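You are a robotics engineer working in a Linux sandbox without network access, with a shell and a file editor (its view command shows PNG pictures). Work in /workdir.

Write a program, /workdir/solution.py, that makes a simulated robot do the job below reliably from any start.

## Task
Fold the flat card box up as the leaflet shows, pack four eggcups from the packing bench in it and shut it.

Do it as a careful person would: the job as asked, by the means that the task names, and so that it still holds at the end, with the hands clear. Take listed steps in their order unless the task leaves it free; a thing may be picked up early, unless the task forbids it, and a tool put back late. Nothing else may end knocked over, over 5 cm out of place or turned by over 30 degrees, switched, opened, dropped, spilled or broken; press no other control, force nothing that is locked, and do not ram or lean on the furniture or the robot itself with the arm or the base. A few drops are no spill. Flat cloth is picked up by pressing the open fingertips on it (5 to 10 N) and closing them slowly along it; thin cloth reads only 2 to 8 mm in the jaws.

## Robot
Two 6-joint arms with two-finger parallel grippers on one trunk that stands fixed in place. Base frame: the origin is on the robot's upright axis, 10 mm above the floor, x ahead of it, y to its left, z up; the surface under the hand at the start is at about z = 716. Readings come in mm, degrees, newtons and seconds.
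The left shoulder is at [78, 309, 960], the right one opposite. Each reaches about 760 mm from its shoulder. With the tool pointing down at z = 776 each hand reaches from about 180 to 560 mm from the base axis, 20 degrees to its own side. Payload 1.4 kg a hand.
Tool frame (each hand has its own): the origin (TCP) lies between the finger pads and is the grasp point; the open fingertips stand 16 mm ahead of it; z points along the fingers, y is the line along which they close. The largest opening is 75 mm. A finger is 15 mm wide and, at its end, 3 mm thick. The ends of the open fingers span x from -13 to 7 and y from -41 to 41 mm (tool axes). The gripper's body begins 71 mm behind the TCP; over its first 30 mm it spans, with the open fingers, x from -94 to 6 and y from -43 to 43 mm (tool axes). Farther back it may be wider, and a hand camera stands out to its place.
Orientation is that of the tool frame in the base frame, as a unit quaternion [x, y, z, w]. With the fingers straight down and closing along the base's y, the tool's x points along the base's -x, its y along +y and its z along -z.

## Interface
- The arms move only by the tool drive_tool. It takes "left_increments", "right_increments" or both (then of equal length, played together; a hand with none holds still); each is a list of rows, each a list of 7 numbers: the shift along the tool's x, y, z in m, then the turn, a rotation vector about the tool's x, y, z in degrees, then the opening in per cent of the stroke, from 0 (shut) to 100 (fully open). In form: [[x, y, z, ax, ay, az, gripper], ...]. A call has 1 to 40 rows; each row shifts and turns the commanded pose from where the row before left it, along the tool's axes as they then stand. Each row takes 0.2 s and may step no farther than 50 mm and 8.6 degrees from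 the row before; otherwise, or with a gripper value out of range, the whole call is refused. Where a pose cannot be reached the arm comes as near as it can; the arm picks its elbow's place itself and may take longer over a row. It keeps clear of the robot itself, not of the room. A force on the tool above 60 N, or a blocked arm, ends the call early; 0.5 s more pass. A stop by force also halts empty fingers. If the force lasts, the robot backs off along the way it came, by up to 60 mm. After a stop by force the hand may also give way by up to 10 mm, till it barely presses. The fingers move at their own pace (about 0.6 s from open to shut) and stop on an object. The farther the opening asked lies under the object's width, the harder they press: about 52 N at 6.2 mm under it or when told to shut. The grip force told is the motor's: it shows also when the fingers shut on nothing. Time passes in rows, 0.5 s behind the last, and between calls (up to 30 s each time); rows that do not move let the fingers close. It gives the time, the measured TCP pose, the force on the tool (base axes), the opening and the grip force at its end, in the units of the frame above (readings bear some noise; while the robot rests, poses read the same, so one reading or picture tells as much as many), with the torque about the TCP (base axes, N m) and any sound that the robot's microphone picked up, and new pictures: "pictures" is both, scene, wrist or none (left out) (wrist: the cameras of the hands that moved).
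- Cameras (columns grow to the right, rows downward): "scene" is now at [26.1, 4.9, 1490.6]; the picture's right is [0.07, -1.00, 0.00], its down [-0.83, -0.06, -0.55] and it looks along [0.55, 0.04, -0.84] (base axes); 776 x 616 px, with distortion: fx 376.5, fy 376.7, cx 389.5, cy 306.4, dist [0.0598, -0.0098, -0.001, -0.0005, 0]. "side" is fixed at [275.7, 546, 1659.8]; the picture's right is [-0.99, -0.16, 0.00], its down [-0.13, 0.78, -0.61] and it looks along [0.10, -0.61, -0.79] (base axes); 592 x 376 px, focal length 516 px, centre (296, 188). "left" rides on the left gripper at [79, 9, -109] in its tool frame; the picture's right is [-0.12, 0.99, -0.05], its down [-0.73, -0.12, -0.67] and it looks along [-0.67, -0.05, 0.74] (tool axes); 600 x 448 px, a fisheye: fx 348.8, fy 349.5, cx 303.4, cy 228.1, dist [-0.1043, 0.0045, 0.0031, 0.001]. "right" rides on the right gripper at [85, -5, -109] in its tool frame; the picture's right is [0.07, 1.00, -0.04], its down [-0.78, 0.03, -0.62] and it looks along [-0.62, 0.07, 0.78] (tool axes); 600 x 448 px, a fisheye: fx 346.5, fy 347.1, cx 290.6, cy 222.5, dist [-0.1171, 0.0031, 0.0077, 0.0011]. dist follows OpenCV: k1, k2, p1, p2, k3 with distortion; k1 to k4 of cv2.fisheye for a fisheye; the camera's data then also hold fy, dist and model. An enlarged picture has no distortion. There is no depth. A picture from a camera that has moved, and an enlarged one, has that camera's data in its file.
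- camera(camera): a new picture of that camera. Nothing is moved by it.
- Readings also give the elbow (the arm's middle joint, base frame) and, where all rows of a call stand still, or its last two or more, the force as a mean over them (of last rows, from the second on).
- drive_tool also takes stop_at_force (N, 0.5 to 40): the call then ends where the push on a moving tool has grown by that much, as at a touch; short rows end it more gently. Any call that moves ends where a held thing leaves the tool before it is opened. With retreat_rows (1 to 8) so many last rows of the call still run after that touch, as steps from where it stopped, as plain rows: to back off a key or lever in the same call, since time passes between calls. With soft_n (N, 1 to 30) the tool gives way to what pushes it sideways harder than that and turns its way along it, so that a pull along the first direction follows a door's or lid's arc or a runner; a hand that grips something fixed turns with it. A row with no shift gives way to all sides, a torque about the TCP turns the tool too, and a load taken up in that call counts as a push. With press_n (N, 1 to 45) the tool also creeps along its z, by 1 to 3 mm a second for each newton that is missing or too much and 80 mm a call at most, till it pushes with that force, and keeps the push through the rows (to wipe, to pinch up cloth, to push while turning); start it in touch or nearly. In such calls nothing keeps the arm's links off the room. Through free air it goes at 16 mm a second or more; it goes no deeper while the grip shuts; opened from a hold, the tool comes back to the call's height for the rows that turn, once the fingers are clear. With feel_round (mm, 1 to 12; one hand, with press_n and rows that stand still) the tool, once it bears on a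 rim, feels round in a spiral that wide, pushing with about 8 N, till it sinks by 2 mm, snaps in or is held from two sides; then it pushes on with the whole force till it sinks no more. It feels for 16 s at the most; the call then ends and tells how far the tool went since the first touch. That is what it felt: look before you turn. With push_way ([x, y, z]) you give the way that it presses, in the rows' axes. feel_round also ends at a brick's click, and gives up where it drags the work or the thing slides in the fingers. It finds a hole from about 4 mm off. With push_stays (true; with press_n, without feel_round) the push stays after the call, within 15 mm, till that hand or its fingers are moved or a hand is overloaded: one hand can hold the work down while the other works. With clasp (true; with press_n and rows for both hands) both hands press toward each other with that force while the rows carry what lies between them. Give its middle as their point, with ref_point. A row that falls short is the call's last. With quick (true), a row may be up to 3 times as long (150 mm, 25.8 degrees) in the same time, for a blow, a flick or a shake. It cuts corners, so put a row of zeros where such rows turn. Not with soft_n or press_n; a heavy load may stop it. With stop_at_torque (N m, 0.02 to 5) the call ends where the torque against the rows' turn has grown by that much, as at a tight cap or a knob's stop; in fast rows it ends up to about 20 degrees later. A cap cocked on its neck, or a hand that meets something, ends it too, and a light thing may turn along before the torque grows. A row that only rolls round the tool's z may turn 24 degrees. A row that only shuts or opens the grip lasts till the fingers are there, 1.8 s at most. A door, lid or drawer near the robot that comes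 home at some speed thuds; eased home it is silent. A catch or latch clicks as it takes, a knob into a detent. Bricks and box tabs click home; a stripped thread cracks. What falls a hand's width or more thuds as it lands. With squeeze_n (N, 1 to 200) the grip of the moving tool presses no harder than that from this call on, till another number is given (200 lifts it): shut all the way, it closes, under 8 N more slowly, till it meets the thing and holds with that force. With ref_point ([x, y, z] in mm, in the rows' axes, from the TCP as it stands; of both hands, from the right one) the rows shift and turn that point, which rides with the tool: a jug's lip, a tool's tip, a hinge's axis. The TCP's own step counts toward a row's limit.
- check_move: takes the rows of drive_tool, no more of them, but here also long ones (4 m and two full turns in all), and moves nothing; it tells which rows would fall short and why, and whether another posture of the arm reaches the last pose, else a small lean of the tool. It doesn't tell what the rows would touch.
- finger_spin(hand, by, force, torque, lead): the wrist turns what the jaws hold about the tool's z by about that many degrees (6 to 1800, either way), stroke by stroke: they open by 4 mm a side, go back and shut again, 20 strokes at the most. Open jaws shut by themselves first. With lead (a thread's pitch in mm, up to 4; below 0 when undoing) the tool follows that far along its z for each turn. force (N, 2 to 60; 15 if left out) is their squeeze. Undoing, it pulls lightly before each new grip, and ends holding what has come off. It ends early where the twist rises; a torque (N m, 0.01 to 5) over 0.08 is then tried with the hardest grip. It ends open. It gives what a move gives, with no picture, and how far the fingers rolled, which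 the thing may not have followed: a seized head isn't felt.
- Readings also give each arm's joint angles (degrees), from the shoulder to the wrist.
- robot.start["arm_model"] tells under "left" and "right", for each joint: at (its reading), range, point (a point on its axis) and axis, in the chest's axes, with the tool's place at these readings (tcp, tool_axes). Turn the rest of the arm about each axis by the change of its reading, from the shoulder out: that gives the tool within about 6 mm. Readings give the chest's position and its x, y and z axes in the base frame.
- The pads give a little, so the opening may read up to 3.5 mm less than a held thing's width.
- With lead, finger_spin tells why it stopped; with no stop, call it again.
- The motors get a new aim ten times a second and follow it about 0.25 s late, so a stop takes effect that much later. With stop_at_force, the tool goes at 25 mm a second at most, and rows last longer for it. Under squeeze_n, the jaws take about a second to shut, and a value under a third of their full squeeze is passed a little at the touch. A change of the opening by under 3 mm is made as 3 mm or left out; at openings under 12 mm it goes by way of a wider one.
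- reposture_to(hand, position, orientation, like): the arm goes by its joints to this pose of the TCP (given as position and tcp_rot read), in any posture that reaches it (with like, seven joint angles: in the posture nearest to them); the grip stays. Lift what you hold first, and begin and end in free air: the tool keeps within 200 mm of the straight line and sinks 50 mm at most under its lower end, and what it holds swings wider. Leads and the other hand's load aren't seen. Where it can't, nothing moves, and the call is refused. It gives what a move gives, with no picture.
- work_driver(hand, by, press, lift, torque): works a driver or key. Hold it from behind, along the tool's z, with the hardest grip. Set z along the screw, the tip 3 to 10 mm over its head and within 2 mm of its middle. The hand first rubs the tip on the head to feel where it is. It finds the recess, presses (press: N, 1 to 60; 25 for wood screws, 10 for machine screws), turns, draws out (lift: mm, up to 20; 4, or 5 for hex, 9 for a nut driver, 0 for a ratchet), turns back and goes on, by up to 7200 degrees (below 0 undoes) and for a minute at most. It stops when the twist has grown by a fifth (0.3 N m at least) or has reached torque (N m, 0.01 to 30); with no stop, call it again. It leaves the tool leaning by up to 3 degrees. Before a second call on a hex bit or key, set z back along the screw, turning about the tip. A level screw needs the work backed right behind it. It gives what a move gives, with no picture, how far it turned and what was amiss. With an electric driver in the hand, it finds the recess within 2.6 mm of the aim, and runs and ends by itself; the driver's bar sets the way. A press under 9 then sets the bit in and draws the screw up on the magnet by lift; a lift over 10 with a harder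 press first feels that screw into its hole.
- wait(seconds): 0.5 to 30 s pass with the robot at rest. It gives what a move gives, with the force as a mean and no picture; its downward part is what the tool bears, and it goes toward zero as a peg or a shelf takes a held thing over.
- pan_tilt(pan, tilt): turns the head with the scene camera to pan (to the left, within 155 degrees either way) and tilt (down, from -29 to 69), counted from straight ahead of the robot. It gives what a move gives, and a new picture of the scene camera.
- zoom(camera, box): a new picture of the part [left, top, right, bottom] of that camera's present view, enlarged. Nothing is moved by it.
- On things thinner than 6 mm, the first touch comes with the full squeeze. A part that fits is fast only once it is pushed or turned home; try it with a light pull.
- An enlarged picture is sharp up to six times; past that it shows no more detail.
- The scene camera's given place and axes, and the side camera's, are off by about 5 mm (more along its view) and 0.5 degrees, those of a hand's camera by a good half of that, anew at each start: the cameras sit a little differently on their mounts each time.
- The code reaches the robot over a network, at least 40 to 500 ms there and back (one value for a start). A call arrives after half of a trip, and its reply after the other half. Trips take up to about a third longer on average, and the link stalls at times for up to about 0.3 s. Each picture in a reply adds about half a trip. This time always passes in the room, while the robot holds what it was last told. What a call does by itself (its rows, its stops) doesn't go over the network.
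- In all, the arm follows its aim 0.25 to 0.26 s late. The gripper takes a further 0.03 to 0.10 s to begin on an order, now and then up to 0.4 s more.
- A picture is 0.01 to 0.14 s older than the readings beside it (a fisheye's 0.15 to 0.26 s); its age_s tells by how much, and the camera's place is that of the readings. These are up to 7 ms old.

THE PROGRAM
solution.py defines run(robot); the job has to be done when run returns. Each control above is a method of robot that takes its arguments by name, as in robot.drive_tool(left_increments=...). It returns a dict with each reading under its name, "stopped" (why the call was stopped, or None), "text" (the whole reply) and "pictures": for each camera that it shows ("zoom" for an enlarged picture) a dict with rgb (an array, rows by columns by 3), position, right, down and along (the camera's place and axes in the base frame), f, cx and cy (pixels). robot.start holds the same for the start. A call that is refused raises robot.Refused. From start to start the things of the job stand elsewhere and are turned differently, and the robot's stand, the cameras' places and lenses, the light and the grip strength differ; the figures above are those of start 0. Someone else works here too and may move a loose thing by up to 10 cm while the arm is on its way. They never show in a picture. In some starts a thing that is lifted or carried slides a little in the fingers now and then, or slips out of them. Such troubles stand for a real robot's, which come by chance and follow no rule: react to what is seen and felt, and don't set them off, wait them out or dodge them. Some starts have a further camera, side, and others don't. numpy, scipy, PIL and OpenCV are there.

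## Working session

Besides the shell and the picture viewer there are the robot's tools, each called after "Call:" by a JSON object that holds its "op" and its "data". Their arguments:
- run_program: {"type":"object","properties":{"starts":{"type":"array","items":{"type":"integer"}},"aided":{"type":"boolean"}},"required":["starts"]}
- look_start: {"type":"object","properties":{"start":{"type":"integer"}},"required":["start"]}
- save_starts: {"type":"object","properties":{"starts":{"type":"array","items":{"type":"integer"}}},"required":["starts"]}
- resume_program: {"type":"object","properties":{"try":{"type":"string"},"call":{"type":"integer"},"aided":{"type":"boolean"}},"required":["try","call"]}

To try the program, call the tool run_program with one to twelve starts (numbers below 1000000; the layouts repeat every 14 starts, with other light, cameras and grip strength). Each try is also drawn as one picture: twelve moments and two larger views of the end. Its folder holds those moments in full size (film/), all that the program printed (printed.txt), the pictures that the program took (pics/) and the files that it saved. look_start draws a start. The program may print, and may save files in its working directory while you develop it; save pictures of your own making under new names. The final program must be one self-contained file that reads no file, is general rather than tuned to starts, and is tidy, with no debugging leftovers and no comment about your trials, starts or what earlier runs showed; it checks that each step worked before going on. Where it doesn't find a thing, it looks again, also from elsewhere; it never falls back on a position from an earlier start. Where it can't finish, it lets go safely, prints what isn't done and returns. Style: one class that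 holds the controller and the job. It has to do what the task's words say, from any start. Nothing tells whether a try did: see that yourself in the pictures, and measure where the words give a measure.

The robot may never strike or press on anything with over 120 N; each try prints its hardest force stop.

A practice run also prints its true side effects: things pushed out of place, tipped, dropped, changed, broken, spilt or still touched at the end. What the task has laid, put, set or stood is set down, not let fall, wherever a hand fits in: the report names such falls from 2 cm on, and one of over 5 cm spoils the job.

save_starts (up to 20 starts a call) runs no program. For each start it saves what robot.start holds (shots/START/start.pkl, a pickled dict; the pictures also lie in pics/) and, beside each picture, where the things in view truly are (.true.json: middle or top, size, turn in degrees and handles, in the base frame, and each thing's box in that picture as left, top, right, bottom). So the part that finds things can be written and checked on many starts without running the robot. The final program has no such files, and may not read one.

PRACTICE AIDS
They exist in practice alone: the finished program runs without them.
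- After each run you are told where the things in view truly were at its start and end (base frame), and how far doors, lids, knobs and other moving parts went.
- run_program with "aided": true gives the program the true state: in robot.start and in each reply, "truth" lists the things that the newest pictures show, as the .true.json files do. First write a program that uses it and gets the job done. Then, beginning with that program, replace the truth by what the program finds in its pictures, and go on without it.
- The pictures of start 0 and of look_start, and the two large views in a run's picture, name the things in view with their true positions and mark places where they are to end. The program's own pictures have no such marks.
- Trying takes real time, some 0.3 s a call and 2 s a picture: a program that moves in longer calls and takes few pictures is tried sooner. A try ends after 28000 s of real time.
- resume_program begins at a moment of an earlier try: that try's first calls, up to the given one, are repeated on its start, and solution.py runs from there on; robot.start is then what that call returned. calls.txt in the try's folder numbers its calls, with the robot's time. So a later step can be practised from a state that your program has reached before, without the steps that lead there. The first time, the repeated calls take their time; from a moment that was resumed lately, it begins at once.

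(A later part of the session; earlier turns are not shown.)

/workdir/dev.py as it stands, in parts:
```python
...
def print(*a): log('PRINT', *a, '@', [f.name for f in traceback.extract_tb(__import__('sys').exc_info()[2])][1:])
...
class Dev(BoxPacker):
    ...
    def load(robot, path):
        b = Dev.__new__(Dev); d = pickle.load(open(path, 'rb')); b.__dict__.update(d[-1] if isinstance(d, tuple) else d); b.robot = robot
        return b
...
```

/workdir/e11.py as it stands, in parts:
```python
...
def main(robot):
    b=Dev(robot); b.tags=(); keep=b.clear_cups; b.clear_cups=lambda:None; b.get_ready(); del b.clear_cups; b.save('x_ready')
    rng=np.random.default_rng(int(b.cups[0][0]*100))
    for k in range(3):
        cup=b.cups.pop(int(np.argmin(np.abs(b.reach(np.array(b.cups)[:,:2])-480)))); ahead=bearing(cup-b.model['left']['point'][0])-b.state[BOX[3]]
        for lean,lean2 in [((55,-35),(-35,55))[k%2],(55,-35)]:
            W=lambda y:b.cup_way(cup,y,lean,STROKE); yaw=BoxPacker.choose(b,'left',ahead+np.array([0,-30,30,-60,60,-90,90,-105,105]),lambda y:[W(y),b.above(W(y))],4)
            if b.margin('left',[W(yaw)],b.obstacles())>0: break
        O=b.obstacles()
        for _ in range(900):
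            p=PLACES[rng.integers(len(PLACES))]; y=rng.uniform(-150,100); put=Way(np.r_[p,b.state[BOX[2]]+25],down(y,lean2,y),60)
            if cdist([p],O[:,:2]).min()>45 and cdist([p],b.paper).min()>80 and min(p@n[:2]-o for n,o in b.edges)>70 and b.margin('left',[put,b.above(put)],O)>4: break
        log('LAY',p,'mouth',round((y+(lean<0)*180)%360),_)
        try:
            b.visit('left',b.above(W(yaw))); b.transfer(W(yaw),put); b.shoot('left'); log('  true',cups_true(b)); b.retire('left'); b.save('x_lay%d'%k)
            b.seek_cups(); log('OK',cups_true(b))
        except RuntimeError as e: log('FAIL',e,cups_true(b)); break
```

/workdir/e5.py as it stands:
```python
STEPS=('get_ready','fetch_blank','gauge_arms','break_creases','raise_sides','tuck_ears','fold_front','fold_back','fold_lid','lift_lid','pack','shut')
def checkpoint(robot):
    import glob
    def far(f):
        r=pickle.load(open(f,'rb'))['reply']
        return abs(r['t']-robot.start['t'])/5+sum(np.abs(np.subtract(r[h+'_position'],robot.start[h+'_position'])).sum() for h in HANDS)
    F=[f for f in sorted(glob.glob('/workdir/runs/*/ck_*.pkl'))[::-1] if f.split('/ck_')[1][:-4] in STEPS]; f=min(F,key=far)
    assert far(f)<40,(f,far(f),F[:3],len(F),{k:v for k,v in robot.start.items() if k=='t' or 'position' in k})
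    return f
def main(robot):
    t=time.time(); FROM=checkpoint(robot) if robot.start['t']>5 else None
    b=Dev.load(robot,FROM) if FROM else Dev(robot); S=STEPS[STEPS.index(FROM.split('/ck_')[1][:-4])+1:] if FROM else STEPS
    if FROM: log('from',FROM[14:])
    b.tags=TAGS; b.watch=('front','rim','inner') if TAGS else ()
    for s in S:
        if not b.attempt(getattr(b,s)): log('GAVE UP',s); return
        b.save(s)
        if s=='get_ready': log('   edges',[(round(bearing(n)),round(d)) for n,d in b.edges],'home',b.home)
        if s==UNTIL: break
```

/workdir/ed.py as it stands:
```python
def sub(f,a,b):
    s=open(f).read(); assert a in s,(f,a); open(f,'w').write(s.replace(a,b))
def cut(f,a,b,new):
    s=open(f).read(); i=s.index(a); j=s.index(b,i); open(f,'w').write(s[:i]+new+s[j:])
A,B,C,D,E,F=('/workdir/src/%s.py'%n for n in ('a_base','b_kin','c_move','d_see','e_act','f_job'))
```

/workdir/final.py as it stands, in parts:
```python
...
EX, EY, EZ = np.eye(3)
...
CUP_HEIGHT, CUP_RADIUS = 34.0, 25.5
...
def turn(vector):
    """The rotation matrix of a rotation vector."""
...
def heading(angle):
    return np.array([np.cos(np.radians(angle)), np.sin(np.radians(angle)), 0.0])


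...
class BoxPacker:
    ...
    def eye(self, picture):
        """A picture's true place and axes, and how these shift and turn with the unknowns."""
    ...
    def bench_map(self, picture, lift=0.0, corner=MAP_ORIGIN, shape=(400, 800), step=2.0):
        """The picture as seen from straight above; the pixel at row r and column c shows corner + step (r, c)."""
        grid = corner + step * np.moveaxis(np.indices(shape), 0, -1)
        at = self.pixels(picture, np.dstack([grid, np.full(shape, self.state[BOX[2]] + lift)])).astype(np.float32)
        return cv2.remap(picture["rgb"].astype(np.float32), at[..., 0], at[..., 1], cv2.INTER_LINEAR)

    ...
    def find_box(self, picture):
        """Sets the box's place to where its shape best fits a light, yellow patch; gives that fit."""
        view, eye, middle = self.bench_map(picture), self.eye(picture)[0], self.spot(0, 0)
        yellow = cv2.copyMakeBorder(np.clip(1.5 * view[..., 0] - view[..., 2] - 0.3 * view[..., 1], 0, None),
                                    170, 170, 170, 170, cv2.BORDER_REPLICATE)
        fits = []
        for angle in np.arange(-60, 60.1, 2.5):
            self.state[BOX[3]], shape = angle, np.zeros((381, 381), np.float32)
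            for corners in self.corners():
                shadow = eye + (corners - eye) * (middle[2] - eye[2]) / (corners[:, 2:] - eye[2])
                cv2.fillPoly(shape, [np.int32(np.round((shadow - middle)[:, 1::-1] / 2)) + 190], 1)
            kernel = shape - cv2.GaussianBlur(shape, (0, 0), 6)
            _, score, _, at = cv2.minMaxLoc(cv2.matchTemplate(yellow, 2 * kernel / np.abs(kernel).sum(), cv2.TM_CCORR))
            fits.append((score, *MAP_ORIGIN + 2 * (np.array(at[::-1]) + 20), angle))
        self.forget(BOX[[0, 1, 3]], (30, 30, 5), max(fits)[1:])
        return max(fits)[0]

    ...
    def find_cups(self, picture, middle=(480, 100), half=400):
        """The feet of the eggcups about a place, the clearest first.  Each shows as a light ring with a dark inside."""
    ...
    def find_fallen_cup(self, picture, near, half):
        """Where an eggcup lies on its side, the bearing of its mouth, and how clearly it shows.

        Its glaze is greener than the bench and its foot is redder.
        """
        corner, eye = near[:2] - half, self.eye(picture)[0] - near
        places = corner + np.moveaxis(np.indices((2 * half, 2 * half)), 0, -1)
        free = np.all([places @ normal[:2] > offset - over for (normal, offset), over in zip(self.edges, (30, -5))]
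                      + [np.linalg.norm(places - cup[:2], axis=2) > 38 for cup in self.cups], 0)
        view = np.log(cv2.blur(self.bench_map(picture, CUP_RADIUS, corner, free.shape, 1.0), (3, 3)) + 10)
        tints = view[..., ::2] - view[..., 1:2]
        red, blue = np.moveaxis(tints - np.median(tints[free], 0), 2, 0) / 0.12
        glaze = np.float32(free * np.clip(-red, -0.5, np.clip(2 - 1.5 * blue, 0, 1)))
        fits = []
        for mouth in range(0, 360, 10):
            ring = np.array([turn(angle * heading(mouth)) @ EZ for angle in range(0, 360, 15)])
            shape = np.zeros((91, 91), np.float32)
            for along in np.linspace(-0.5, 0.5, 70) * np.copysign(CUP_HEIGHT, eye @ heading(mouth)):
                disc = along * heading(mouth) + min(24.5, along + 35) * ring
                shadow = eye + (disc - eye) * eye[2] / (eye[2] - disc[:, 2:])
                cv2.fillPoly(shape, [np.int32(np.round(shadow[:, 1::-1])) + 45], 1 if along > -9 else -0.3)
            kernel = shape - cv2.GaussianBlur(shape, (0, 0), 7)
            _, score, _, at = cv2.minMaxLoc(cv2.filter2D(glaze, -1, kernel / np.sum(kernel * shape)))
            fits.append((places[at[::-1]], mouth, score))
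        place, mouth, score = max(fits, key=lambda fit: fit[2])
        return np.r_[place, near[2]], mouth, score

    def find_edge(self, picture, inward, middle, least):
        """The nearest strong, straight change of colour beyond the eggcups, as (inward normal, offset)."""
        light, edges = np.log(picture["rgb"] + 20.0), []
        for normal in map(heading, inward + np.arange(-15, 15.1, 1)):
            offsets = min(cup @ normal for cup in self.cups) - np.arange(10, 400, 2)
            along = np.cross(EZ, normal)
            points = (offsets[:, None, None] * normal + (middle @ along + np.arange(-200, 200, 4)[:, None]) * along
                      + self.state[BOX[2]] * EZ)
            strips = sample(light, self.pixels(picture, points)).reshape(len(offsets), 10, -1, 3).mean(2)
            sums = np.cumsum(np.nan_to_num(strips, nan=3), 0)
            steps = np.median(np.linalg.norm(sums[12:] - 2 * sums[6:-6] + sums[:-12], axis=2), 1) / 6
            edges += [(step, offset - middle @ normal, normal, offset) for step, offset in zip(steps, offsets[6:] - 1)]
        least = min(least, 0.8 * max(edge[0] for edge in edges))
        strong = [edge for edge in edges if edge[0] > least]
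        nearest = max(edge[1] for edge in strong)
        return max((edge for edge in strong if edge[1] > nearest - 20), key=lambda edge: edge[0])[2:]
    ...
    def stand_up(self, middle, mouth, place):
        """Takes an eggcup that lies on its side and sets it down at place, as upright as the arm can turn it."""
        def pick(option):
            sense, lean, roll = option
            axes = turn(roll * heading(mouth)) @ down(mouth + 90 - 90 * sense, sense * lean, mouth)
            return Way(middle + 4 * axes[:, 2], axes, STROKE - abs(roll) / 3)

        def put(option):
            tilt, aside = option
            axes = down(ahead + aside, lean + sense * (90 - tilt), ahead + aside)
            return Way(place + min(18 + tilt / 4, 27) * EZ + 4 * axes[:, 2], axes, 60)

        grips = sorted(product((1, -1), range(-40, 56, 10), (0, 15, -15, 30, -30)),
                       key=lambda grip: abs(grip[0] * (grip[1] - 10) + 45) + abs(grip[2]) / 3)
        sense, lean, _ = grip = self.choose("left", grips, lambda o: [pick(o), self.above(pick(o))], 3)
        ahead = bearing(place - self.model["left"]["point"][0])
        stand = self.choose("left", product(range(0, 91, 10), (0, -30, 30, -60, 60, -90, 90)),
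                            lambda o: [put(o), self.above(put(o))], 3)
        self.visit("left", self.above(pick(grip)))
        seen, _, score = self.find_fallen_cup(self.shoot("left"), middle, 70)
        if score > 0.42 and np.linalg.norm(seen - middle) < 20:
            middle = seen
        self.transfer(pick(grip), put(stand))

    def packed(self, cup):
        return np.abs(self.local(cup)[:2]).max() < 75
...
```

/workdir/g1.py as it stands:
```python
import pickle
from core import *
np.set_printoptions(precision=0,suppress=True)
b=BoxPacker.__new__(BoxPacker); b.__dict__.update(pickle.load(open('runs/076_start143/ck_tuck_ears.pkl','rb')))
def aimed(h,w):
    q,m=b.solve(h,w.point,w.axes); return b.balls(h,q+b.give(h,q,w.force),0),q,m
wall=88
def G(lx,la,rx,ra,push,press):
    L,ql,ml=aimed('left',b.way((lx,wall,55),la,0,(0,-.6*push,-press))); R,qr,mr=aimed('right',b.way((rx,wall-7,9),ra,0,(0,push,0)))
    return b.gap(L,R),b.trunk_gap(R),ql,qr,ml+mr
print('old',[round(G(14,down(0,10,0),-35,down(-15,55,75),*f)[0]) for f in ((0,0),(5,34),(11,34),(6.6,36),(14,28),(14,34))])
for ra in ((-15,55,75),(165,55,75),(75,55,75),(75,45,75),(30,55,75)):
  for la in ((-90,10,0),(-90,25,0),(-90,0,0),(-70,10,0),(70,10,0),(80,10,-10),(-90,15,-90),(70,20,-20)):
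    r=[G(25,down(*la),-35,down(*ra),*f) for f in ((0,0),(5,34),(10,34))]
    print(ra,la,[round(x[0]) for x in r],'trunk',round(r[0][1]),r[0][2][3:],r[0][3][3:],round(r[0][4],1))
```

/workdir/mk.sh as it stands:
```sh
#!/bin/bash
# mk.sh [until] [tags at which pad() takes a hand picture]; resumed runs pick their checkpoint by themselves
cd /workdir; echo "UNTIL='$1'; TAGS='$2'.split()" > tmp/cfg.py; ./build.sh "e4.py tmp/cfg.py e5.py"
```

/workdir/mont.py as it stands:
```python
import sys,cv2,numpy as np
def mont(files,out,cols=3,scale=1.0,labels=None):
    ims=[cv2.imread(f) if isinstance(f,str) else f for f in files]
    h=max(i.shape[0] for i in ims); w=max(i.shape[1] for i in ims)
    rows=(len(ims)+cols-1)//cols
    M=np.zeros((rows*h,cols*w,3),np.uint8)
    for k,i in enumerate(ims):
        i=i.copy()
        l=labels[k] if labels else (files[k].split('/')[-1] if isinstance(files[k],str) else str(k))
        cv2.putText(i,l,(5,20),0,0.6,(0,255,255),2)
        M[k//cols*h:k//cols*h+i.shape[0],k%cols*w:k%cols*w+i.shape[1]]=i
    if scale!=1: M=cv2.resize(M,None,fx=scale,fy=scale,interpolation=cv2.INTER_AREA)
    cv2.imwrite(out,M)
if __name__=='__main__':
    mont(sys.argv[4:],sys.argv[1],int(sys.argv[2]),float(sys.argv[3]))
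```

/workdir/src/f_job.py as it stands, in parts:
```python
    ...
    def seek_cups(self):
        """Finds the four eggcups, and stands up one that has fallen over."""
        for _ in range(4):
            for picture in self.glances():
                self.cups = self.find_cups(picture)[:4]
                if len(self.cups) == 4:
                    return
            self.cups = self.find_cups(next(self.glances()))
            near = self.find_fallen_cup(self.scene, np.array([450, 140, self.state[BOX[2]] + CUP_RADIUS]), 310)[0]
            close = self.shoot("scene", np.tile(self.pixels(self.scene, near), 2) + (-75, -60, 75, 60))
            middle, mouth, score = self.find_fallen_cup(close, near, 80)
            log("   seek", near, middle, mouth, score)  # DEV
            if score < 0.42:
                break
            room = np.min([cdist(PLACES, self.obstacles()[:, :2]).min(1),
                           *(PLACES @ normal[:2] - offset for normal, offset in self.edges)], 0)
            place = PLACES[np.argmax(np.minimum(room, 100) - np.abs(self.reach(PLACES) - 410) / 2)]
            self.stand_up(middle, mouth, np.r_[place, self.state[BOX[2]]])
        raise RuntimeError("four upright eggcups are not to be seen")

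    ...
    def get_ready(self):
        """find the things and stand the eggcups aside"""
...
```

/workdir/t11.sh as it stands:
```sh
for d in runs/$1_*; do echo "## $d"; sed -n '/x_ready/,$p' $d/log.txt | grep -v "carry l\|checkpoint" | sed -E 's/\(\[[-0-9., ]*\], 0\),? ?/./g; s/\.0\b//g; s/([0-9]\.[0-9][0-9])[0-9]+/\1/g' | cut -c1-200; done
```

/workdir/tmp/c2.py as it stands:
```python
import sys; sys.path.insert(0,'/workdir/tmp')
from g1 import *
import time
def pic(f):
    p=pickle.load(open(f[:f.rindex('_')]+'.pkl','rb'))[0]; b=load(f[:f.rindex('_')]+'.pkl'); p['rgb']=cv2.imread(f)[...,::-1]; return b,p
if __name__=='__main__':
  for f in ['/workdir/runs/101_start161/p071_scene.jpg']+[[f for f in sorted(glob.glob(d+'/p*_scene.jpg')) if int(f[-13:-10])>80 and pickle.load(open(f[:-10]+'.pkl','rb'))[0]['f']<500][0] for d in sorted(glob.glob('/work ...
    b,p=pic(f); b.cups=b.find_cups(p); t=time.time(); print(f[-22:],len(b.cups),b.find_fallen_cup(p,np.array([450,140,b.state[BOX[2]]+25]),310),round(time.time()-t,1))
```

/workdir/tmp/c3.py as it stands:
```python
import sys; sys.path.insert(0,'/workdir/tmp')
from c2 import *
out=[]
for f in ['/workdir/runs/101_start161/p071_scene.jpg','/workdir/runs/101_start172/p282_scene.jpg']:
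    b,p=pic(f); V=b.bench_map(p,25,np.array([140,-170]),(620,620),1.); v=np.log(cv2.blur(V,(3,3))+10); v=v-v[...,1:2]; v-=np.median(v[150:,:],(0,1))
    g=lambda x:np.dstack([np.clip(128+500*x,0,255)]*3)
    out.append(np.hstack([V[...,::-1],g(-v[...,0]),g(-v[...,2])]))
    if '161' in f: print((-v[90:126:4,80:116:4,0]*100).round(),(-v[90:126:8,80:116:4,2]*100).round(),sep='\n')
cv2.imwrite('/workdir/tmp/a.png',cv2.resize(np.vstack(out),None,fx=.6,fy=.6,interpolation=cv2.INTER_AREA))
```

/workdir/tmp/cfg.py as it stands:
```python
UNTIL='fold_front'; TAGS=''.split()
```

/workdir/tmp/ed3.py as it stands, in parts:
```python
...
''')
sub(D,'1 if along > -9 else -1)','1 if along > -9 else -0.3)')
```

```bash
cd /workdir; ./py tmp/c3.py; cat > tmp/c4.py <<'EOF'
import sys; sys.path.insert(0,'/workdir/tmp')
from c2 import *
b,p=pic('/workdir/runs/101_start161/p071_scene.jpg')
V=b.bench_map(p,25,np.array([190,-135]),(480,480),.25)
cv2.imwrite('/workdir/tmp/b.png',V[...,::-1])
print(b.edges,b.eye(p)[0])
EOF
./py tmp/c4.py; grep -n "eggcup" runs/101_start161/*.txt | head; ls runs/101_start161 | tr '\n' ' ' | cut -c1-1500
```

```text
[[-1.  2.  4.  8. 10. 11. 13. 11. 11.]
 [ 1.  6. 12. 14. 14. 14. 14. 13. 13.]
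 [ 3.  8. 14. 16. 15. 15. 14. 14. 14.]
 [ 6. 10. 14. 14. 14. 14. 14. 13. 13.]
 [ 9. 12. 14. 14. 13. 13. 14. 14. 12.]
 [12. 16. 16. 13. 11. 13. 16. 16. 12.]
 [13. 14. 14. 13. 13. 14. 15. 14. 10.]
 [14. 13. 13. 14. 15. 15. 14. 10.  6.]
 [13. 12. 12. 14. 15. 13.  9.  4. -1.]]
[[ 8.  9. 10. 11.  8.  8. -4. -1. -0.]
 [10. 11.  7.  1. -7. -4.  3.  4.  5.]
 [ 0. -0. -8. -8. -3. -3. -1.  2.  2.]
 [-6. -4.  2.  3.  3.  3. -3. -3. -2.]
 [ 0.  0.  3.  5.  7.  6.  4.  1.  2.]]
[(array([0.99939083, 0.0348995 , 0.        ]), np.float64(233.67287479031705)), (array([ 0.0348995 , -0.99939083,  0.        ]), np.float64(-337.55064523753913))] [  17.95962367   -2.65255225 1481.0458601 ]
runs/101_start161/log.txt:18:PRINT While trying to find the things and stand the eggcups aside: four upright eggcups are not to be seen @ ['get_ready', 'clear_cups', 'seek_cups']
runs/101_start161/log.txt:19:PRINT While trying to find the things and stand the eggcups aside: four upright eggcups are not to be seen @ ['get_ready', 'seek_cups']
runs/101_start161/log.txt:20:PRINT While trying to find the things and stand the eggcups aside: four upright eggcups are not to be seen @ ['get_ready', 'seek_cups']
calls.txt film film.png log.txt m038.pkl p005.pkl p005_scene.jpg p006.pkl p006_scene.jpg p007.pkl p007_scene.jpg p010.pkl p010_right.jpg p011.pkl p011_right.jpg p012.pkl p012_right.jpg p014.pkl p014_right.jpg p016.pkl p016_right.jpg p018.pkl p018_right.jpg p020.pkl p020_right.jpg p022.pkl p022_right.jpg p024.pkl p024_right.jpg p028.pkl p028_left.jpg p030.pkl p030_left.jpg p032.pkl p032_left.jpg p034.pkl p034_left.jpg p037.pkl p037_scene.jpg p038.pkl p038_scene.jpg p041.pkl p041_left.jpg p052.pkl p052_left.jpg p063.pkl p063_left.jpg p071.pkl p071_scene.jpg p072.pkl p072_scene.jpg p073.pkl p073_scene.jpg p074.pkl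 p074_scene.jpg p075.pkl p075_scene.jpg p076.pkl p076_scene.jpg p077.pkl p077_scene.jpg p078.pkl p078_scene.jpg p079.pkl p079_scene.jpg p080.pkl p080_scene.jpg p081.pkl p081_scene.jpg p082.pkl p082_scene.jpg p083.pkl p083_scene.jpg pics printed.txt solution.py t038.pkl [ WARN:0@0.463] global loadsave.cpp:1063 imwrite_ Unsupported depth image for selected encoder is fallbacked to CV_8U.
[ WARN:0@0.261] global loadsave.cpp:1063 imwrite_ Unsupported depth image for selected encoder is fallbacked to CV_8U.
```

```bash
cd /workdir; ./py mont.py tmp/c.png 2 1 tmp/b.png runs/101_start161/p071_scene.jpg
```

```text
(no output)
```

View /workdir/tmp/c.png

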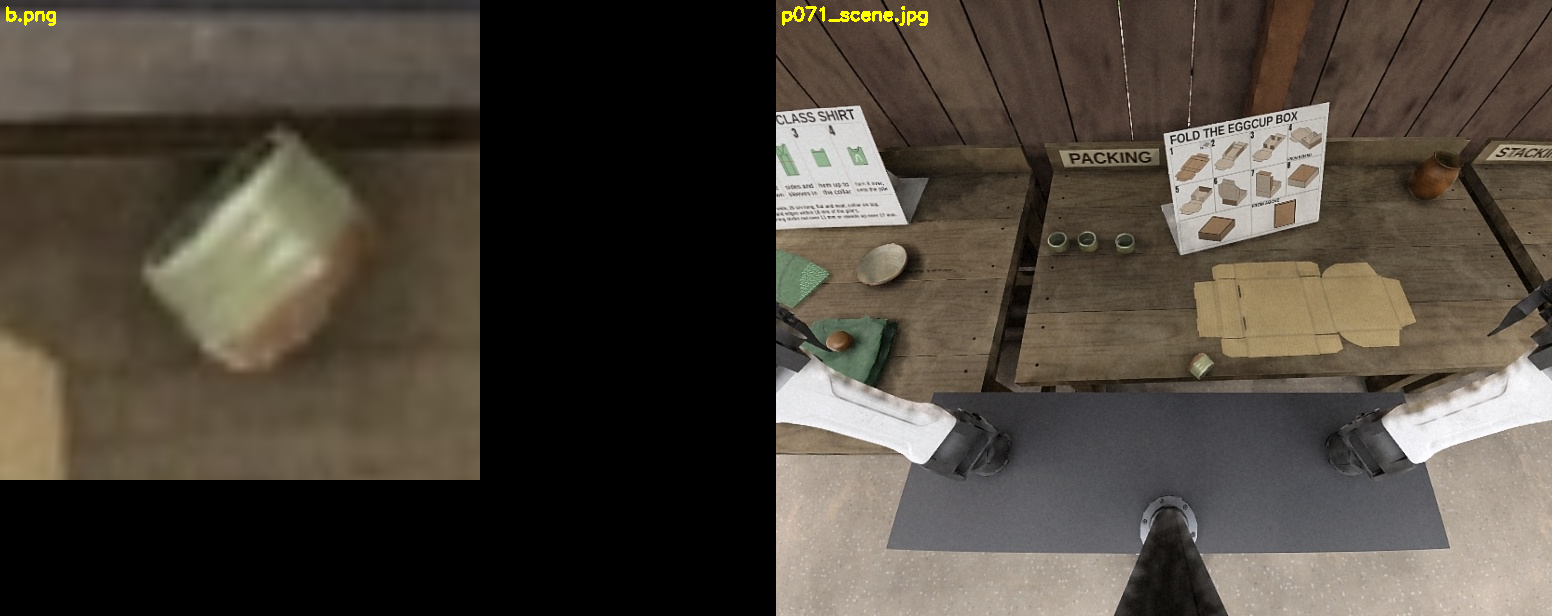

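```bash
cd /workdir; cat > tmp/x.py <<'EOF'
from ed import *
sub(D,"np.clip(-red, -0.5, np.clip(2 - 1.5 * blue, 0, 1))","np.clip(-red, -1, np.clip(2 - 1.5 * blue, 0, 1))")
sub(D,"1 if along > -9 else -0.3)","1 if along > -9 else -1)")
sub(D,"""            kernel = shape - cv2.GaussianBlur(shape, (0, 0), 7)
            _, score, _, at = cv2.minMaxLoc(cv2.filter2D(glaze, -1, kernel / np.sum(kernel * shape)))
""","""            kernel = shape - cv2.GaussianBlur(shape, (0, 0), 10)
            _, score, _, at = cv2.minMaxLoc(cv2.filter2D(glaze, -1, kernel / np.sum(kernel * shape)))
""")
EOF
./py tmp/x.py; ./mk.sh; ./py tmp/c2.py; cat >> tmp/c4.py <<'EOF'
V=b.bench_map(p,25,np.array([190,-135]),(120,120),1.); v=np.log(cv2.blur(V,(3,3))+10); t=v[...,::2]-v[...,1:2]; t-=np.median(t[50:],(0,1))
np.set_printoptions(linewidth=250)
print((t[24:100:4,28:100:4,0]*100).round().astype(int))
EOF
./py tmp/c4.py
```

```text
tart161/p071_scene.jpg 3 (array([245. , -74. , 758.1]), 220, 0.43148088455200195) 0.6
tart163/p388_scene.jpg 4 (array([727. , 388. , 756.2]), 270, 0.38533538579940796) 0.6
tart172/p282_scene.jpg 4 (array([690. , 365. , 745.5]), 260, 0.26190394163131714) 0.5
tart173/p302_scene.jpg 4 (array([593. , -13. , 743.3]), 50, 0.35995927453041077) 0.6
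tart174/p318_scene.jpg 4 (array([ 677. , -115. ,  745.9]), 50, 0.3426433205604553) 0.6
tart175/p307_scene.jpg 4 (array([441. , 327. , 756.1]), 270, 0.25615692138671875) 0.6
tart176/p287_scene.jpg 4 (array([740. , -94. , 755.2]), 330, 0.31681913137435913) 0.6
tart177/p348_scene.jpg 4 (array([ 713., -159.,  755.]), 40, 0.298537939786911) 0.6
tart178/p305_scene.jpg 4 (array([ 724., -166.,  760.]), 220, 0.2660968601703644) 0.6
tart179/p394_scene.jpg 4 (array([ 747., -165.,  758.]), 280, 0.28441646695137024) 0.6
tart180/p298_scene.jpg 4 (array([632. , 327. , 762.7]), 260, 0.26340481638908386) 0.6
tart181/p276_scene.jpg 4 (array([670. , 365. , 761.3]), 270, 0.3593529164791107) 0.6
[(array([1., 0., 0.]), np.float64(233.67287479031705)), (array([ 0., -1.,  0.]), np.float64(-337.55064523753913))] [  18.    -2.7 1481. ]
[[ -6  -6  -6  -5  -5  -4  -4  -4  -4  -4  -4  -4  -6  -6  -6  -4  -3  -6]
 [ -5  -5  -4  -3  -3  -2  -1   1   1   1   0   0  -2  -1   0   2   0   0]
 [  7   7   7   3   2   5   3   4   4   5   0  -1   4   3   5   4   4   4]
 [ 10   5   5   6   4   4   0  -1  -1  -4  -5  -8  -5  -1   1   1   1   1]
 [  3   2  -1   2   1  -1  -4  -8 -10 -10 -12 -11 -11 -10  -6  -3  -2  -3]
 [  3   3  -1  -1  -1  -4 -10 -13 -14 -14 -14 -13 -12 -12 -11  -2  -1  -1]
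 [  4   2  -1  -3  -3  -6 -12 -15 -15 -15 -14 -14 -13 -13 -11  -4   1   2]
 [  3   1  -2  -2  -4  -9 -13 -14 -14 -14 -14 -13 -12 -12 -10  -5   1   4]
 [  3   1  -1  -2  -8 -11 -13 -13 -13 -13 -14 -14 -12 -10  -7   1   4   6]
 [  4   2   0  -7 -11 -15 -16 -13 -11 -12 -15 -16 -13  -8   1  11   8   5]
 [  2   0  -4  -8 -12 -14 -14 -13 -12 -14 -15 -14 -11  -5   5  10  11   5]
 [  2  -1  -7 -10 -13 -13 -13 -13 -15 -15 -14 -11  -6  -1   7   8   8   2]
 [  2  -2  -5 -10 -12 -12 -12 -13 -15 -13 -10  -5   0   5   7   8   4  -1]
 [  2   0  -2  -6 -10 -11 -12 -13 -13  -9  -4   3   5   4   7   6   1  -3]
 [  1   1  -1  -3  -6 -10 -12 -11 -10  -3   4   8   6   2   4   4   2  -2]
 [  1   1   0  -2  -3  -7  -9  -8  -4   3   8   9   4   1   1   4   1   0]
 [  0   1   0   0   0   2  -3  -3   0   5   5  10  10   1   1   3   1   1]
 [  1   2   2   2   1   4   6   5   4   6   7   8   3  -1   0   2   1   0]
 [ -2  -1   1   3   1   1   4   3   3   3   1   1  -1  -1   0   1   1   0]][ WARN:0@0.212] global loadsave.cpp:1063 imwrite_ Unsupported depth image for selected encoder is fallbacked to CV_8U.
```

```bash
cd /workdir; cat > tmp/x.py <<'EOF'
from ed import *
cut(D,"""        fits = []
        for mouth in range(0, 360, 10):""","    def find_edge",'''        green = np.maximum(glaze, 0)
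        patch, fits = cv2.GaussianBlur(green, (0, 0), 8) - cv2.GaussianBlur(green, (0, 0), 30), []
        for mouth in range(0, 360, 10):
            ring = np.array([turn(angle * heading(mouth)) @ EZ for angle in range(0, 360, 15)])
            shape = np.zeros((91, 91), np.float32)
            for along in np.linspace(-0.5, 0.5, 70) * np.copysign(CUP_HEIGHT, eye @ heading(mouth)):
                disc = along * heading(mouth) + min(24.5, along + 35) * ring
                shadow = eye + (disc - eye) * eye[2] / (eye[2] - disc[:, 2:])
                cv2.fillPoly(shape, [np.int32(np.round(shadow[:, 1::-1])) + 45], 1 if along > -9 else -1)
            match = cv2.filter2D(glaze, -1, shape - cv2.GaussianBlur(shape, (0, 0), 10))
            _, likeness, _, at = cv2.minMaxLoc(match, np.uint8(patch > 0.7 * patch.max()))
            fits.append((likeness * patch[at[::-1]], *places[at[::-1]], mouth))
        _, *place, mouth = max(fits)
        return np.r_[place, near[2]], mouth, patch.max()

''')
EOF
./py tmp/x.py; ./mk.sh; ./py tmp/c2.py
```

```text
tart161/p071_scene.jpg 3 (array([246. , -73. , 758.1]), 230, np.float32(0.65264404)) 0.6
tart163/p388_scene.jpg 4 (array([712. , 388. , 756.2]), 270, np.float32(0.22130504)) 0.6
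tart172/p282_scene.jpg 4 (array([247. , 411. , 745.5]), 290, np.float32(0.45777553)) 0.6
tart173/p302_scene.jpg 4 (array([560. , -83. , 743.3]), 240, np.float32(0.3713678)) 0.6
tart174/p318_scene.jpg 4 (array([269. , 322. , 745.9]), 300, np.float32(0.4077149)) 0.6
tart175/p307_scene.jpg 4 (array([720. , -64. , 756.1]), 240, np.float32(0.31228286)) 0.6
tart176/p287_scene.jpg 4 (array([592. , 345. , 755.2]), 280, np.float32(0.24244663)) 0.7
tart177/p348_scene.jpg 4 (array([755., -68., 755.]), 270, np.float32(0.20020074)) 0.6
tart178/p305_scene.jpg 4 (array([229., 391., 760.]), 300, np.float32(0.3757837)) 0.6
tart179/p394_scene.jpg 4 (array([ 747., -166.,  758.]), 280, np.float32(0.32636064)) 0.6
tart180/p298_scene.jpg 4 (array([283. , 362. , 762.7]), 310, np.float32(0.3481077)) 0.6
tart181/p276_scene.jpg 4 (array([684. , 366. , 761.3]), 270, np.float32(0.24744385)) 0.6
```

```bash
cd /workdir; cat > tmp/x.py <<'EOF'
from ed import *
for f in (E,F):
    s=open(f).read(); open(f,'w').write(s.replace("score < 0.42","score < 0.5").replace("score > 0.42","score > 0.5"))
s=open('/workdir/e11.py').read()
s=s.replace("keep=b.clear_cups; b.clear_cups=lambda:None; b.get_ready(); del b.clear_cups;","Dev.clear_cups=lambda s:None; b.get_ready(); del Dev.clear_cups;")
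open('/workdir/e11.py','w').write(s)
EOF
./py tmp/x.py; grep -n "score [<>] 0.5" src/*; ./mk.sh; ./py feas.py 398,-5,0; ./build.sh "e4.py tmp/cfg.py e5.py e11.py"
```

```text
src/e_act.py:562:        if score > 0.5 and np.linalg.norm(seen - middle) < 20:
src/f_job.py:44:            if score < 0.5:
398.0 -5.0 0.0 prise:AIM24 prise:-1t prise:AIM12 view:AIM26 view:AIM25 hold:1x
```

Call:
{"op": "run_program", "data": {"starts": [168,174,179], "aided": true}}

```text
start 168: the program ran to its end; ended at 246 s after 116 calls; force stops 0; side effects: none; picture: runs/107_start168/film.png
truly, at the start (base frame, mm): flat card box middle [380.0, -240.0, 717.0], turned 163.0 degrees; eggcup middle [298.0, 67.0, 732.0], turned -6.0 degrees; flat card box inside top [379.0, -241.0, 718.0], turned 163.0 degrees; eggcup middle [331.0, 156.0, 732.0], turned 34.0 degrees; eggcup middle [510.0, 174.0, 732.0], turned -155.0 degrees; eggcup middle [404.0, 65.0, 732.0], turned 135.0 degrees; flat card box right front ear middle [310.0, -101.0, 717.0], turned to -0.0 degrees (shut 90.0, open 0.0); flat card box right side middle [277.0, -208.0, 717.0], turned to -0.0 degrees (shut 90.0, open 0.0); flat card box front wall middle [412.0, -132.0, 717.0], turned to -0.0 degrees (shut 90.0, open 0.0); flat card box wall top middle [421.0, -105.0, 717.0], turned to -0.0 degrees (shut 90.0, open 0.0); flat card box inner wall middle [429.0, -77.0, 717.0], turned to -0.0 degrees (shut 90.0, open 0.0); flat card box right back ear middle [245.0, -315.0, 717.0], turned to 0.0 degrees (shut 90.0, open 0.0); flat card box back wall middle [347.0, -347.0, 717.0], turned to -0.0 degrees (shut 90.0, open 0.0); flat card box left front ear middle [515.0, -163.0, 717.0], turned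 to -0.0 degrees (shut 90.0, open 0.0); flat card box left side middle [482.0, -271.0, 717.0], turned to -0.0 degrees (shut 90.0, open 0.0); flat card box left back ear middle [449.0, -378.0, 717.0], turned to 0.0 degrees (shut 90.0, open 0.0)
truly, at the end (base frame, mm): flat card box middle [380.0, -240.0, 717.0], turned 163.0 degrees; eggcup middle [474.0, 207.0, 732.0], turned -111.0 degrees; flat card box inside top [379.0, -241.0, 718.0], turned 163.0 degrees; eggcup middle [641.0, 71.0, 740.0], turned -89.0 degrees; eggcup middle [298.0, 67.0, 732.0], turned -6.0 degrees; eggcup middle [331.0, 156.0, 732.0], turned 34.0 degrees; flat card box lid flap middle [286.0, -547.0, 717.0], turned to 0.0 degrees (shut 90.0, open 0.0); flat card box right lid wing middle [222.0, -424.0, 717.0], turned to 0.0 degrees (shut 90.0, open 0.0); flat card box lid middle [315.0, -449.0, 717.0], turned to 0.0 degrees (shut 90.0, open 0.0); flat card box left lid wing middle [407.0, -481.0, 717.0], turned to 0.0 degrees (shut 90.0, open 0.0); flat card box right back ear middle [245.0, -315.0, 717.0], turned to 0.0 degrees (shut 90.0, open 0.0); flat card box back wall middle [347.0, -347.0, 717.0], turned to -0.0 degrees (shut 90.0, open 0.0); paperweight middle [386.0, 797.0, 761.0], turned -19.0 degrees; folded green t-shirt middle [346.0, 827.0, 745.0]; folded green t-shirt middle [351.0, 820.0, 725.0]; flat card box left back ear middle [449.0, -378.0, 717.0], turned to 0.0 degrees (shut 90.0, open 0.0)
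truly, parts that move: flat card box right front ear turns from 90 (shut) to 0 (open) degrees: -0 at the start, -0 to -0 on the way, -0 at the end; flat card box right side turns from 90 (shut) to 0 (open) degrees: -0 at the start, -0 to -0 on the way, -0 at the end; flat card box front wall turns from 90 (shut) to 0 (open) degrees: -0 at the start, -0 to -0 on the way, -0 at the end; flat card box wall top turns from 90 (shut) to 0 (open) degrees: -0 at the start, -0 to -0 on the way, -0 at the end; flat card box inner wall turns from 90 (shut) to 0 (open) degrees: -0 at the start, -0 to -0 on the way, -0 at the end; flat card box right back ear turns from 90 (shut) to 0 (open) degrees: 0 at the start, 0 to 0 on the way, 0 at the end; flat card box back wall turns from 90 (shut) to 0 (open) degrees: -0 at the start, -0 to -0 on the way, -0 at the end; flat card box left front ear turns from 90 (shut) to 0 (open) degrees: -0 at the start, -0 to -0 on the way, -0 at the end

start 174: the program ran to its end; ended at 154 s after 76 calls; force stops 0; side effects: eggcup is still touched; picture: runs/107_start174/film.png
truly, at the start (base frame, mm): flat card box middle [439.0, -276.0, 720.0], turned -158.0 degrees; eggcup middle [508.0, -35.0, 735.0], turned 118.0 degrees; flat card box inside top [439.0, -278.0, 722.0], turned -158.0 degrees; eggcup middle [390.0, 91.0, 735.0], turned 72.0 degrees; eggcup middle [507.0, 83.0, 735.0], turned -160.0 degrees; eggcup middle [368.0, -44.0, 735.0], turned -20.0 degrees; flat card box right front ear middle [297.0, -213.0, 720.0], turned to -0.0 degrees (shut 90.0, open 0.0); flat card box front wall middle [396.0, -172.0, 720.0], turned to -0.0 degrees (shut 90.0, open 0.0); flat card box wall top middle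 [385.0, -146.0, 720.0], turned to -0.0 degrees (shut 90.0, open 0.0); flat card box right side middle [339.0, -317.0, 720.0], turned to -0.0 degrees (shut 90.0, open 0.0); flat card box inner wall middle [374.0, -119.0, 720.0], turned to -0.0 degrees (shut 90.0, open 0.0); flat card box left front ear middle [495.0, -131.0, 720.0], turned to -0.0 degrees (shut 90.0, open 0.0); flat card box left side middle [538.0, -235.0, 720.0], turned to -0.0 degrees (shut 90.0, open 0.0); flat card box right back ear middle [382.0, -420.0, 720.0], turned to 0.0 degrees (shut 90.0, open 0.0); flat card box back wall middle [481.0, -380.0, 720.0], turned to -0.0 degrees (shut 90.0, open 0.0); paperweight middle [355.0, 709.0, 765.0], turned -6.0 degrees
truly, at the end (base frame, mm): flat card box middle [439.0, -276.0, 720.0], turned -158.0 degrees; eggcup middle [467.0, 207.0, 735.0], turned 17.0 degrees; flat card box inside top [439.0, -278.0, 722.0], turned -158.0 degrees; eggcup middle [509.0, 81.0, 823.0], turned -160.0 degrees; eggcup middle [390.0, 91.0, 735.0], turned 72.0 degrees; eggcup middle [508.0, -35.0, 735.0], turned 118.0 degrees; flat card box left front ear middle [495.0, -131.0, 720.0], turned to -0.0 degrees (shut 90.0, open 0.0); flat card box inner wall middle [374.0, -119.0, 720.0], turned to -0.0 degrees (shut 90.0, open 0.0); flat card box wall top middle [385.0, -146.0, 720.0], turned to -0.0 degrees (shut 90.0, open 0.0); flat card box front wall middle [396.0, -172.0, 720.0], turned to -0.0 degrees (shut 90.0, open 0.0); flat card box left side middle [538.0, -235.0, 720.0], turned to -0.0 degrees (shut 90.0, open 0.0); flat card box right back ear middle [382.0, -420.0, 720.0], turned to 0.0 degrees (shut 90.0, open 0.0); flat card box right lid wing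 middle [434.0, -519.0, 720.0], turned to 0.0 degrees (shut 90.0, open 0.0); flat card box right side middle [339.0, -317.0, 720.0], turned to -0.0 degrees (shut 90.0, open 0.0); flat card box right front ear middle [297.0, -213.0, 720.0], turned to -0.0 degrees (shut 90.0, open 0.0); leaflet middle [747.0, -237.0, 851.0], turned -78.0 degrees
truly, parts that move: flat card box right front ear turns from 90 (shut) to 0 (open) degrees: -0 at the start, -0 to -0 on the way, -0 at the end; flat card box front wall turns from 90 (shut) to 0 (open) degrees: -0 at the start, -0 to -0 on the way, -0 at the end; flat card box wall top turns from 90 (shut) to 0 (open) degrees: -0 at the start, -0 to -0 on the way, -0 at the end; flat card box right side turns from 90 (shut) to 0 (open) degrees: -0 at the start, -0 to -0 on the way, -0 at the end; flat card box inner wall turns from 90 (shut) to 0 (open) degrees: -0 at the start, -0 to -0 on the way, -0 at the end; flat card box left front ear turns from 90 (shut) to 0 (open) degrees: -0 at the start, -0 to -0 on the way, -0 at the end; flat card box left side turns from 90 (shut) to 0 (open) degrees: -0 at the start, -0 to -0 on the way, -0 at the end; flat card box right back ear turns from 90 (shut) to 0 (open) degrees: 0 at the start, 0 to 0 on the way, 0 at the end

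start 179: the program ran to its end; ended at 227 s after 115 calls; force stops 0; side effects: none; picture: runs/107_start179/film.png
truly, at the start (base frame, mm): flat card box middle [537.0, -54.0, 730.0], turned 161.0 degrees; eggcup middle [539.0, 188.0, 746.0], turned 175.0 degrees; flat card box inside top [536.0, -56.0, 731.0], turned 161.0 degrees; eggcup middle [382.0, 289.0, 746.0], turned 95.0 degrees; eggcup middle [337.0, 107.0, 746.0], turned 27.0 degrees; eggcup middle [458.0, 208.0, 746.0], turned 155.0 degrees; flat card box right back ear middle [400.0, -126.0, 730.0], turned to 0.0 degrees (shut 90.0, open 0.0); flat card box right side middle [435.0, -20.0, 730.0], turned to -0.0 degrees (shut 90.0, open 0.0); flat card box right lid wing middle [374.0, -234.0, 730.0], turned to 0.0 degrees (shut 90.0, open 0.0); flat card box right front ear middle [472.0, 87.0, 730.0], turned to -0.0 degrees (shut 90.0, open 0.0); flat card box back wall middle [501.0, -161.0, 730.0], turned to -0.0 degrees (shut 90.0, open 0.0); flat card box lid middle [466.0, -262.0, 730.0], turned to 0.0 degrees (shut 90.0, open 0.0); flat card box front wall middle [573.0, 52.0, 730.0], turned to -0.0 degrees (shut 90.0, open 0.0); flat card box lid flap middle [433.0, -359.0, 730.0], turned to 0.0 degrees (shut 90.0, open 0.0); flat card box wall top middle [582.0, 79.0, 730.0], turned to -0.0 degrees (shut 90.0, open 0.0); flat card box inner wall middle [591.0, 106.0, 730.0], turned to -0.0 degrees (shut 90.0, open 0.0)
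truly, at the end (base frame, mm): flat card box middle [537.0, -54.0, 730.0], turned 161.0 degrees; eggcup middle [458.0, 277.0, 754.0], turned -83.0 degrees; flat card box inside top [536.0, -56.0, 731.0], turned 161.0 degrees; eggcup middle [468.0, 377.0, 746.0], turned -131.0 degrees; eggcup middle [337.0, 107.0, 746.0], turned 27.0 degrees; eggcup middle [382.0, 289.0, 746.0], turned 95.0 degrees; folded green t-shirt middle [386.0, 804.0, 758.0]; folded green t-shirt middle [395.0, 803.0, 738.0]; flat card box lid flap middle [433.0, -359.0, 730.0], turned to 0.0 degrees (shut 90.0, open 0.0); paperweight middle [431.0, 823.0, 774.0], turned 39.0 degrees; flat card box right lid wing middle [374.0, -234.0, 730.0], turned to 0.0 degrees (shut 90.0, open 0.0)
truly, parts that move: flat card box right back ear turns from 90 (shut) to 0 (open) degrees: 0 at the start, 0 to 0 on the way, 0 at the end; flat card box right side turns from 90 (shut) to 0 (open) degrees: -0 at the start, -0 to -0 on the way, -0 at the end; flat card box right lid wing turns from 90 (shut) to 0 (open) degrees: 0 at the start, 0 to 0 on the way, 0 at the end; flat card box right front ear turns from 90 (shut) to 0 (open) degrees: -0 at the start, -0 to -0 on the way, -0 at the end; flat card box back wall turns from 90 (shut) to 0 (open) degrees: -0 at the start, -0 to -0 on the way, -0 at the end; flat card box lid turns from 90 (shut) to 0 (open) degrees: 0 at the start, 0 to 0 on the way, 0 at the end; flat card box front wall turns from 90 (shut) to 0 (open) degrees: -0 at the start, -0 to -0 on the way, -0 at the end; flat card box lid flap turns from 90 (shut) to 0 (open) degrees: 0 at the start, 0 to 0 on the way, 0 at the end
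```

```bash
cd /workdir; ./t11.sh 107; ls runs/107_*/p*.jpg | awk -F/ '{print $2, $3}' | awk '$2>"p039"' | tr '\n' ' '
```

```text
## runs/107_start168
LAY [520  60] mouth 70 0
  true [([513, 47, 740], 90), ...]
   seek [507.   56.  744.3] [508.   54.  744.3] 70 0.63
   fallen [508.   54.  744.3] 70 [519.   62.  744.3] 70 0.64 (1, -40, 0) (0, 0) [460.  210.  718.8]
OK [....]
LAY [640  78] mouth 182 2
  true [.([641, 71, 740], 90), ..]
OK [.([641, 71, 740], 90), ..]
LAY [532 312] mouth 265 12
  true [([543, 306, 740], 90), ([641, 71, 740], 90), ..]
   seek [536.  310.  744.3] [534.  305.  744.3] 270 0.64
   fallen [534.  305.  744.3] 270 [538.  309.  744.3] 260 0.66 (1, -40, 0) (0, 0) [460.  210.  718.8]
OK [.([641, 71, 740], 90), ..]
## runs/107_start174
LAY [562 180] mouth 85 15
  true [([563, 183, 742], 90), ...]
   seek [566.  186.  743.6] [562.  184.  743.6] 90 0.64
   fallen [562.  184.  743.6] 90 [565.  189.  743.6] 90 0.66 (1, -40, 0) (0, 0) [460.  210.  718.1]
OK [....]
LAY [688 138] mouth 209 10
FAIL the left hand cannot reach [688. 138. 833.] [....]
## runs/107_start179
LAY [496 396] mouth 288 36
  true [([499, 383, 754], 90), ...]
   seek [502. 370. 759.] [496. 377. 759.] 290 0.65
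   fallen [496. 377. 759.] 290 [496. 382. 759.] 290 0.67 (1, -30, 0) (10, 0) [466.  372.  733.5]
OK [....]
LAY [460 276] mouth 187 16
  true [([458, 277, 754], 90), ...]
OK [([458, 277, 754], 90), ...]
LAY [616 396] mouth 258 2
   >> 86 stopped in row 7 (left hand): the held thing left the tool; the commanded pose is now the measured one
  true [([458, 277, 754], 90), ([463, 146, 754], 90), ..]
   seek [461. 143. 759.] [460. 143. 759.] 270 0.66
   fallen [460. 143. 759.] 270 [459. 142. 759.] 270 0.68 (1, -30, 15) (10, 0) [466.  378.  733.5]
OK [([458, 277, 754], 90), ...]
107_start168 p048_left.jpg 107_start168 p050_scene.jpg 107_start168 p051_scene.jpg 107_start168 p052_scene.jpg 107_start168 p053_scene.jpg 107_start168 p054_scene.jpg 107_start168 p057_left.jpg 107_start168 p067_scene.jpg 107_start168 p078_left.jpg 107_start168 p080_scene.jpg 107_start168 p091_left.jpg 107_start168 p093_scene.jpg 107_start168 p094_scene.jpg 107_start168 p095_scene.jpg 107_start168 p096_scene.jpg 107_start168 p097_scene.jpg 107_start168 p100_left.jpg 107_start168 p110_scene.jpg 107_start174 p049_left.jpg 107_start174 p051_scene.jpg 107_start174 p052_scene.jpg 107_start174 p053_scene.jpg 107_start174 p054_scene.jpg 107_start174 p055_scene.jpg 107_start174 p058_left.jpg 107_start174 p068_scene.jpg 107_start179 p049_left.jpg 107_start179 p051_scene.jpg 107_start179 p052_scene.jpg 107_start179 p053_scene.jpg 107_start179 p054_scene.jpg 107_start179 p055_scene.jpg 107_start179 p058_left.jpg 107_start179 p068_scene.jpg 107_start179 p079_left.jpg 107_start179 p081_scene.jpg 107_start179 p090_left.jpg 107_start179 p092_scene.jpg 107_start179 p093_scene.jpg 107_start179 p094_scene.jpg 107_start179 p095_scene.jpg 107_start179 p096_scene.jpg 107_start179 p099_left.jpg 107_start179 p109_scene.jpg 
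```

```bash
cd /workdir; cat > tmp/c5.py <<'EOF'
import sys; sys.path.insert(0,'/workdir/tmp')
from c2 import *
for f in ['107_start168/p080','107_start168/p093','107_start168/p094','107_start168/p095','107_start179/p081','107_start179/p092','107_start179/p093','107_start179/p094']:
    b,p=pic('/workdir/runs/%s_scene.jpg'%f); b.scores=[]; c=b.find_cups(p); print(f,[(int(x[0]),int(x[1]),round(float(s),2)) for x,s in zip(c,b.scores)])
S=[];R=[];H=[]
for f in sorted(glob.glob('/workdir/runs/101_*/p*_scene.jpg')+glob.glob('/workdir/runs/092_*/p*_scene.jpg')):
    if pickle.load(open(f[:-10]+'.pkl','rb'))[0]['f']>500 or hash(f)%2: continue
    b,p=pic(f); b.scores=[]; c=b.find_cups(p); S+=[(round(float(s),2),f[14:-10],bool(b.packed(x)),int(x[0]),int(x[1])) for x,s in zip(c[:4],b.scores)]; R.append(b.rest)
print(len(S),np.percentile([s[0] for s in S],[0,1,5,25,50,100])*100,np.percentile(R,[50,95,100])*100); print(sorted(S)[:14])
EOF
./mk.sh; timeout 500 ./py tmp/c5.py
```

```text
107_start168/p080 [(293, 70, 0.94), (326, 159, 0.89), (460, 207, 0.84), (610, 74, 0.47)]
107_start168/p093 [(293, 70, 0.93), (326, 159, 0.9), (610, 75, 0.44)]
107_start168/p094 [(327, 158, 0.92), (294, 69, 0.91), (610, 75, 0.47)]
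107_start168/p095 [(327, 158, 0.92), (294, 70, 0.92), (610, 75, 0.38)]
107_start179/p081 [(335, 108, 0.97), (457, 207, 0.97), (381, 288, 0.94), (426, 271, 0.31)]
107_start179/p092 [(335, 108, 0.97), (381, 288, 0.95), (426, 271, 0.3)]
107_start179/p093 [(336, 110, 0.98), (382, 289, 0.94), (426, 272, 0.35)]
107_start179/p094 [(337, 107, 0.97), (382, 286, 0.96)]
641 [67. 73. 78. 89. 93. 98.] [14.3 26.8 28.4]
[(0.67, '101_start181/p591', False, 669, 338), (0.71, '092_start167/p478', False, 411, 344), (0.72, '092_start170/p309', False, 594, 133), (0.72, '092_start170/p465', False, 594, 133), (0.72, '101_start161/p081', False, 601, 297), (0.73, '092_start162/p285', False, 600, 290), (0.73, '092_start162/p305', False, 600, 290), (0.73, '092_start162/p423', False, 600, 290), (0.73, '092_start162/p461', False, 600, 290), (0.73, '092_start162/p481', False, 600, 290), (0.73, '092_start170/p288', False, 598, 213), (0.74, '092_start162/p350', False, 600, 290), (0.74, '092_start162/p501', False, 600, 290), (0.74, '092_start170/p288', False, 594, 133)]
```

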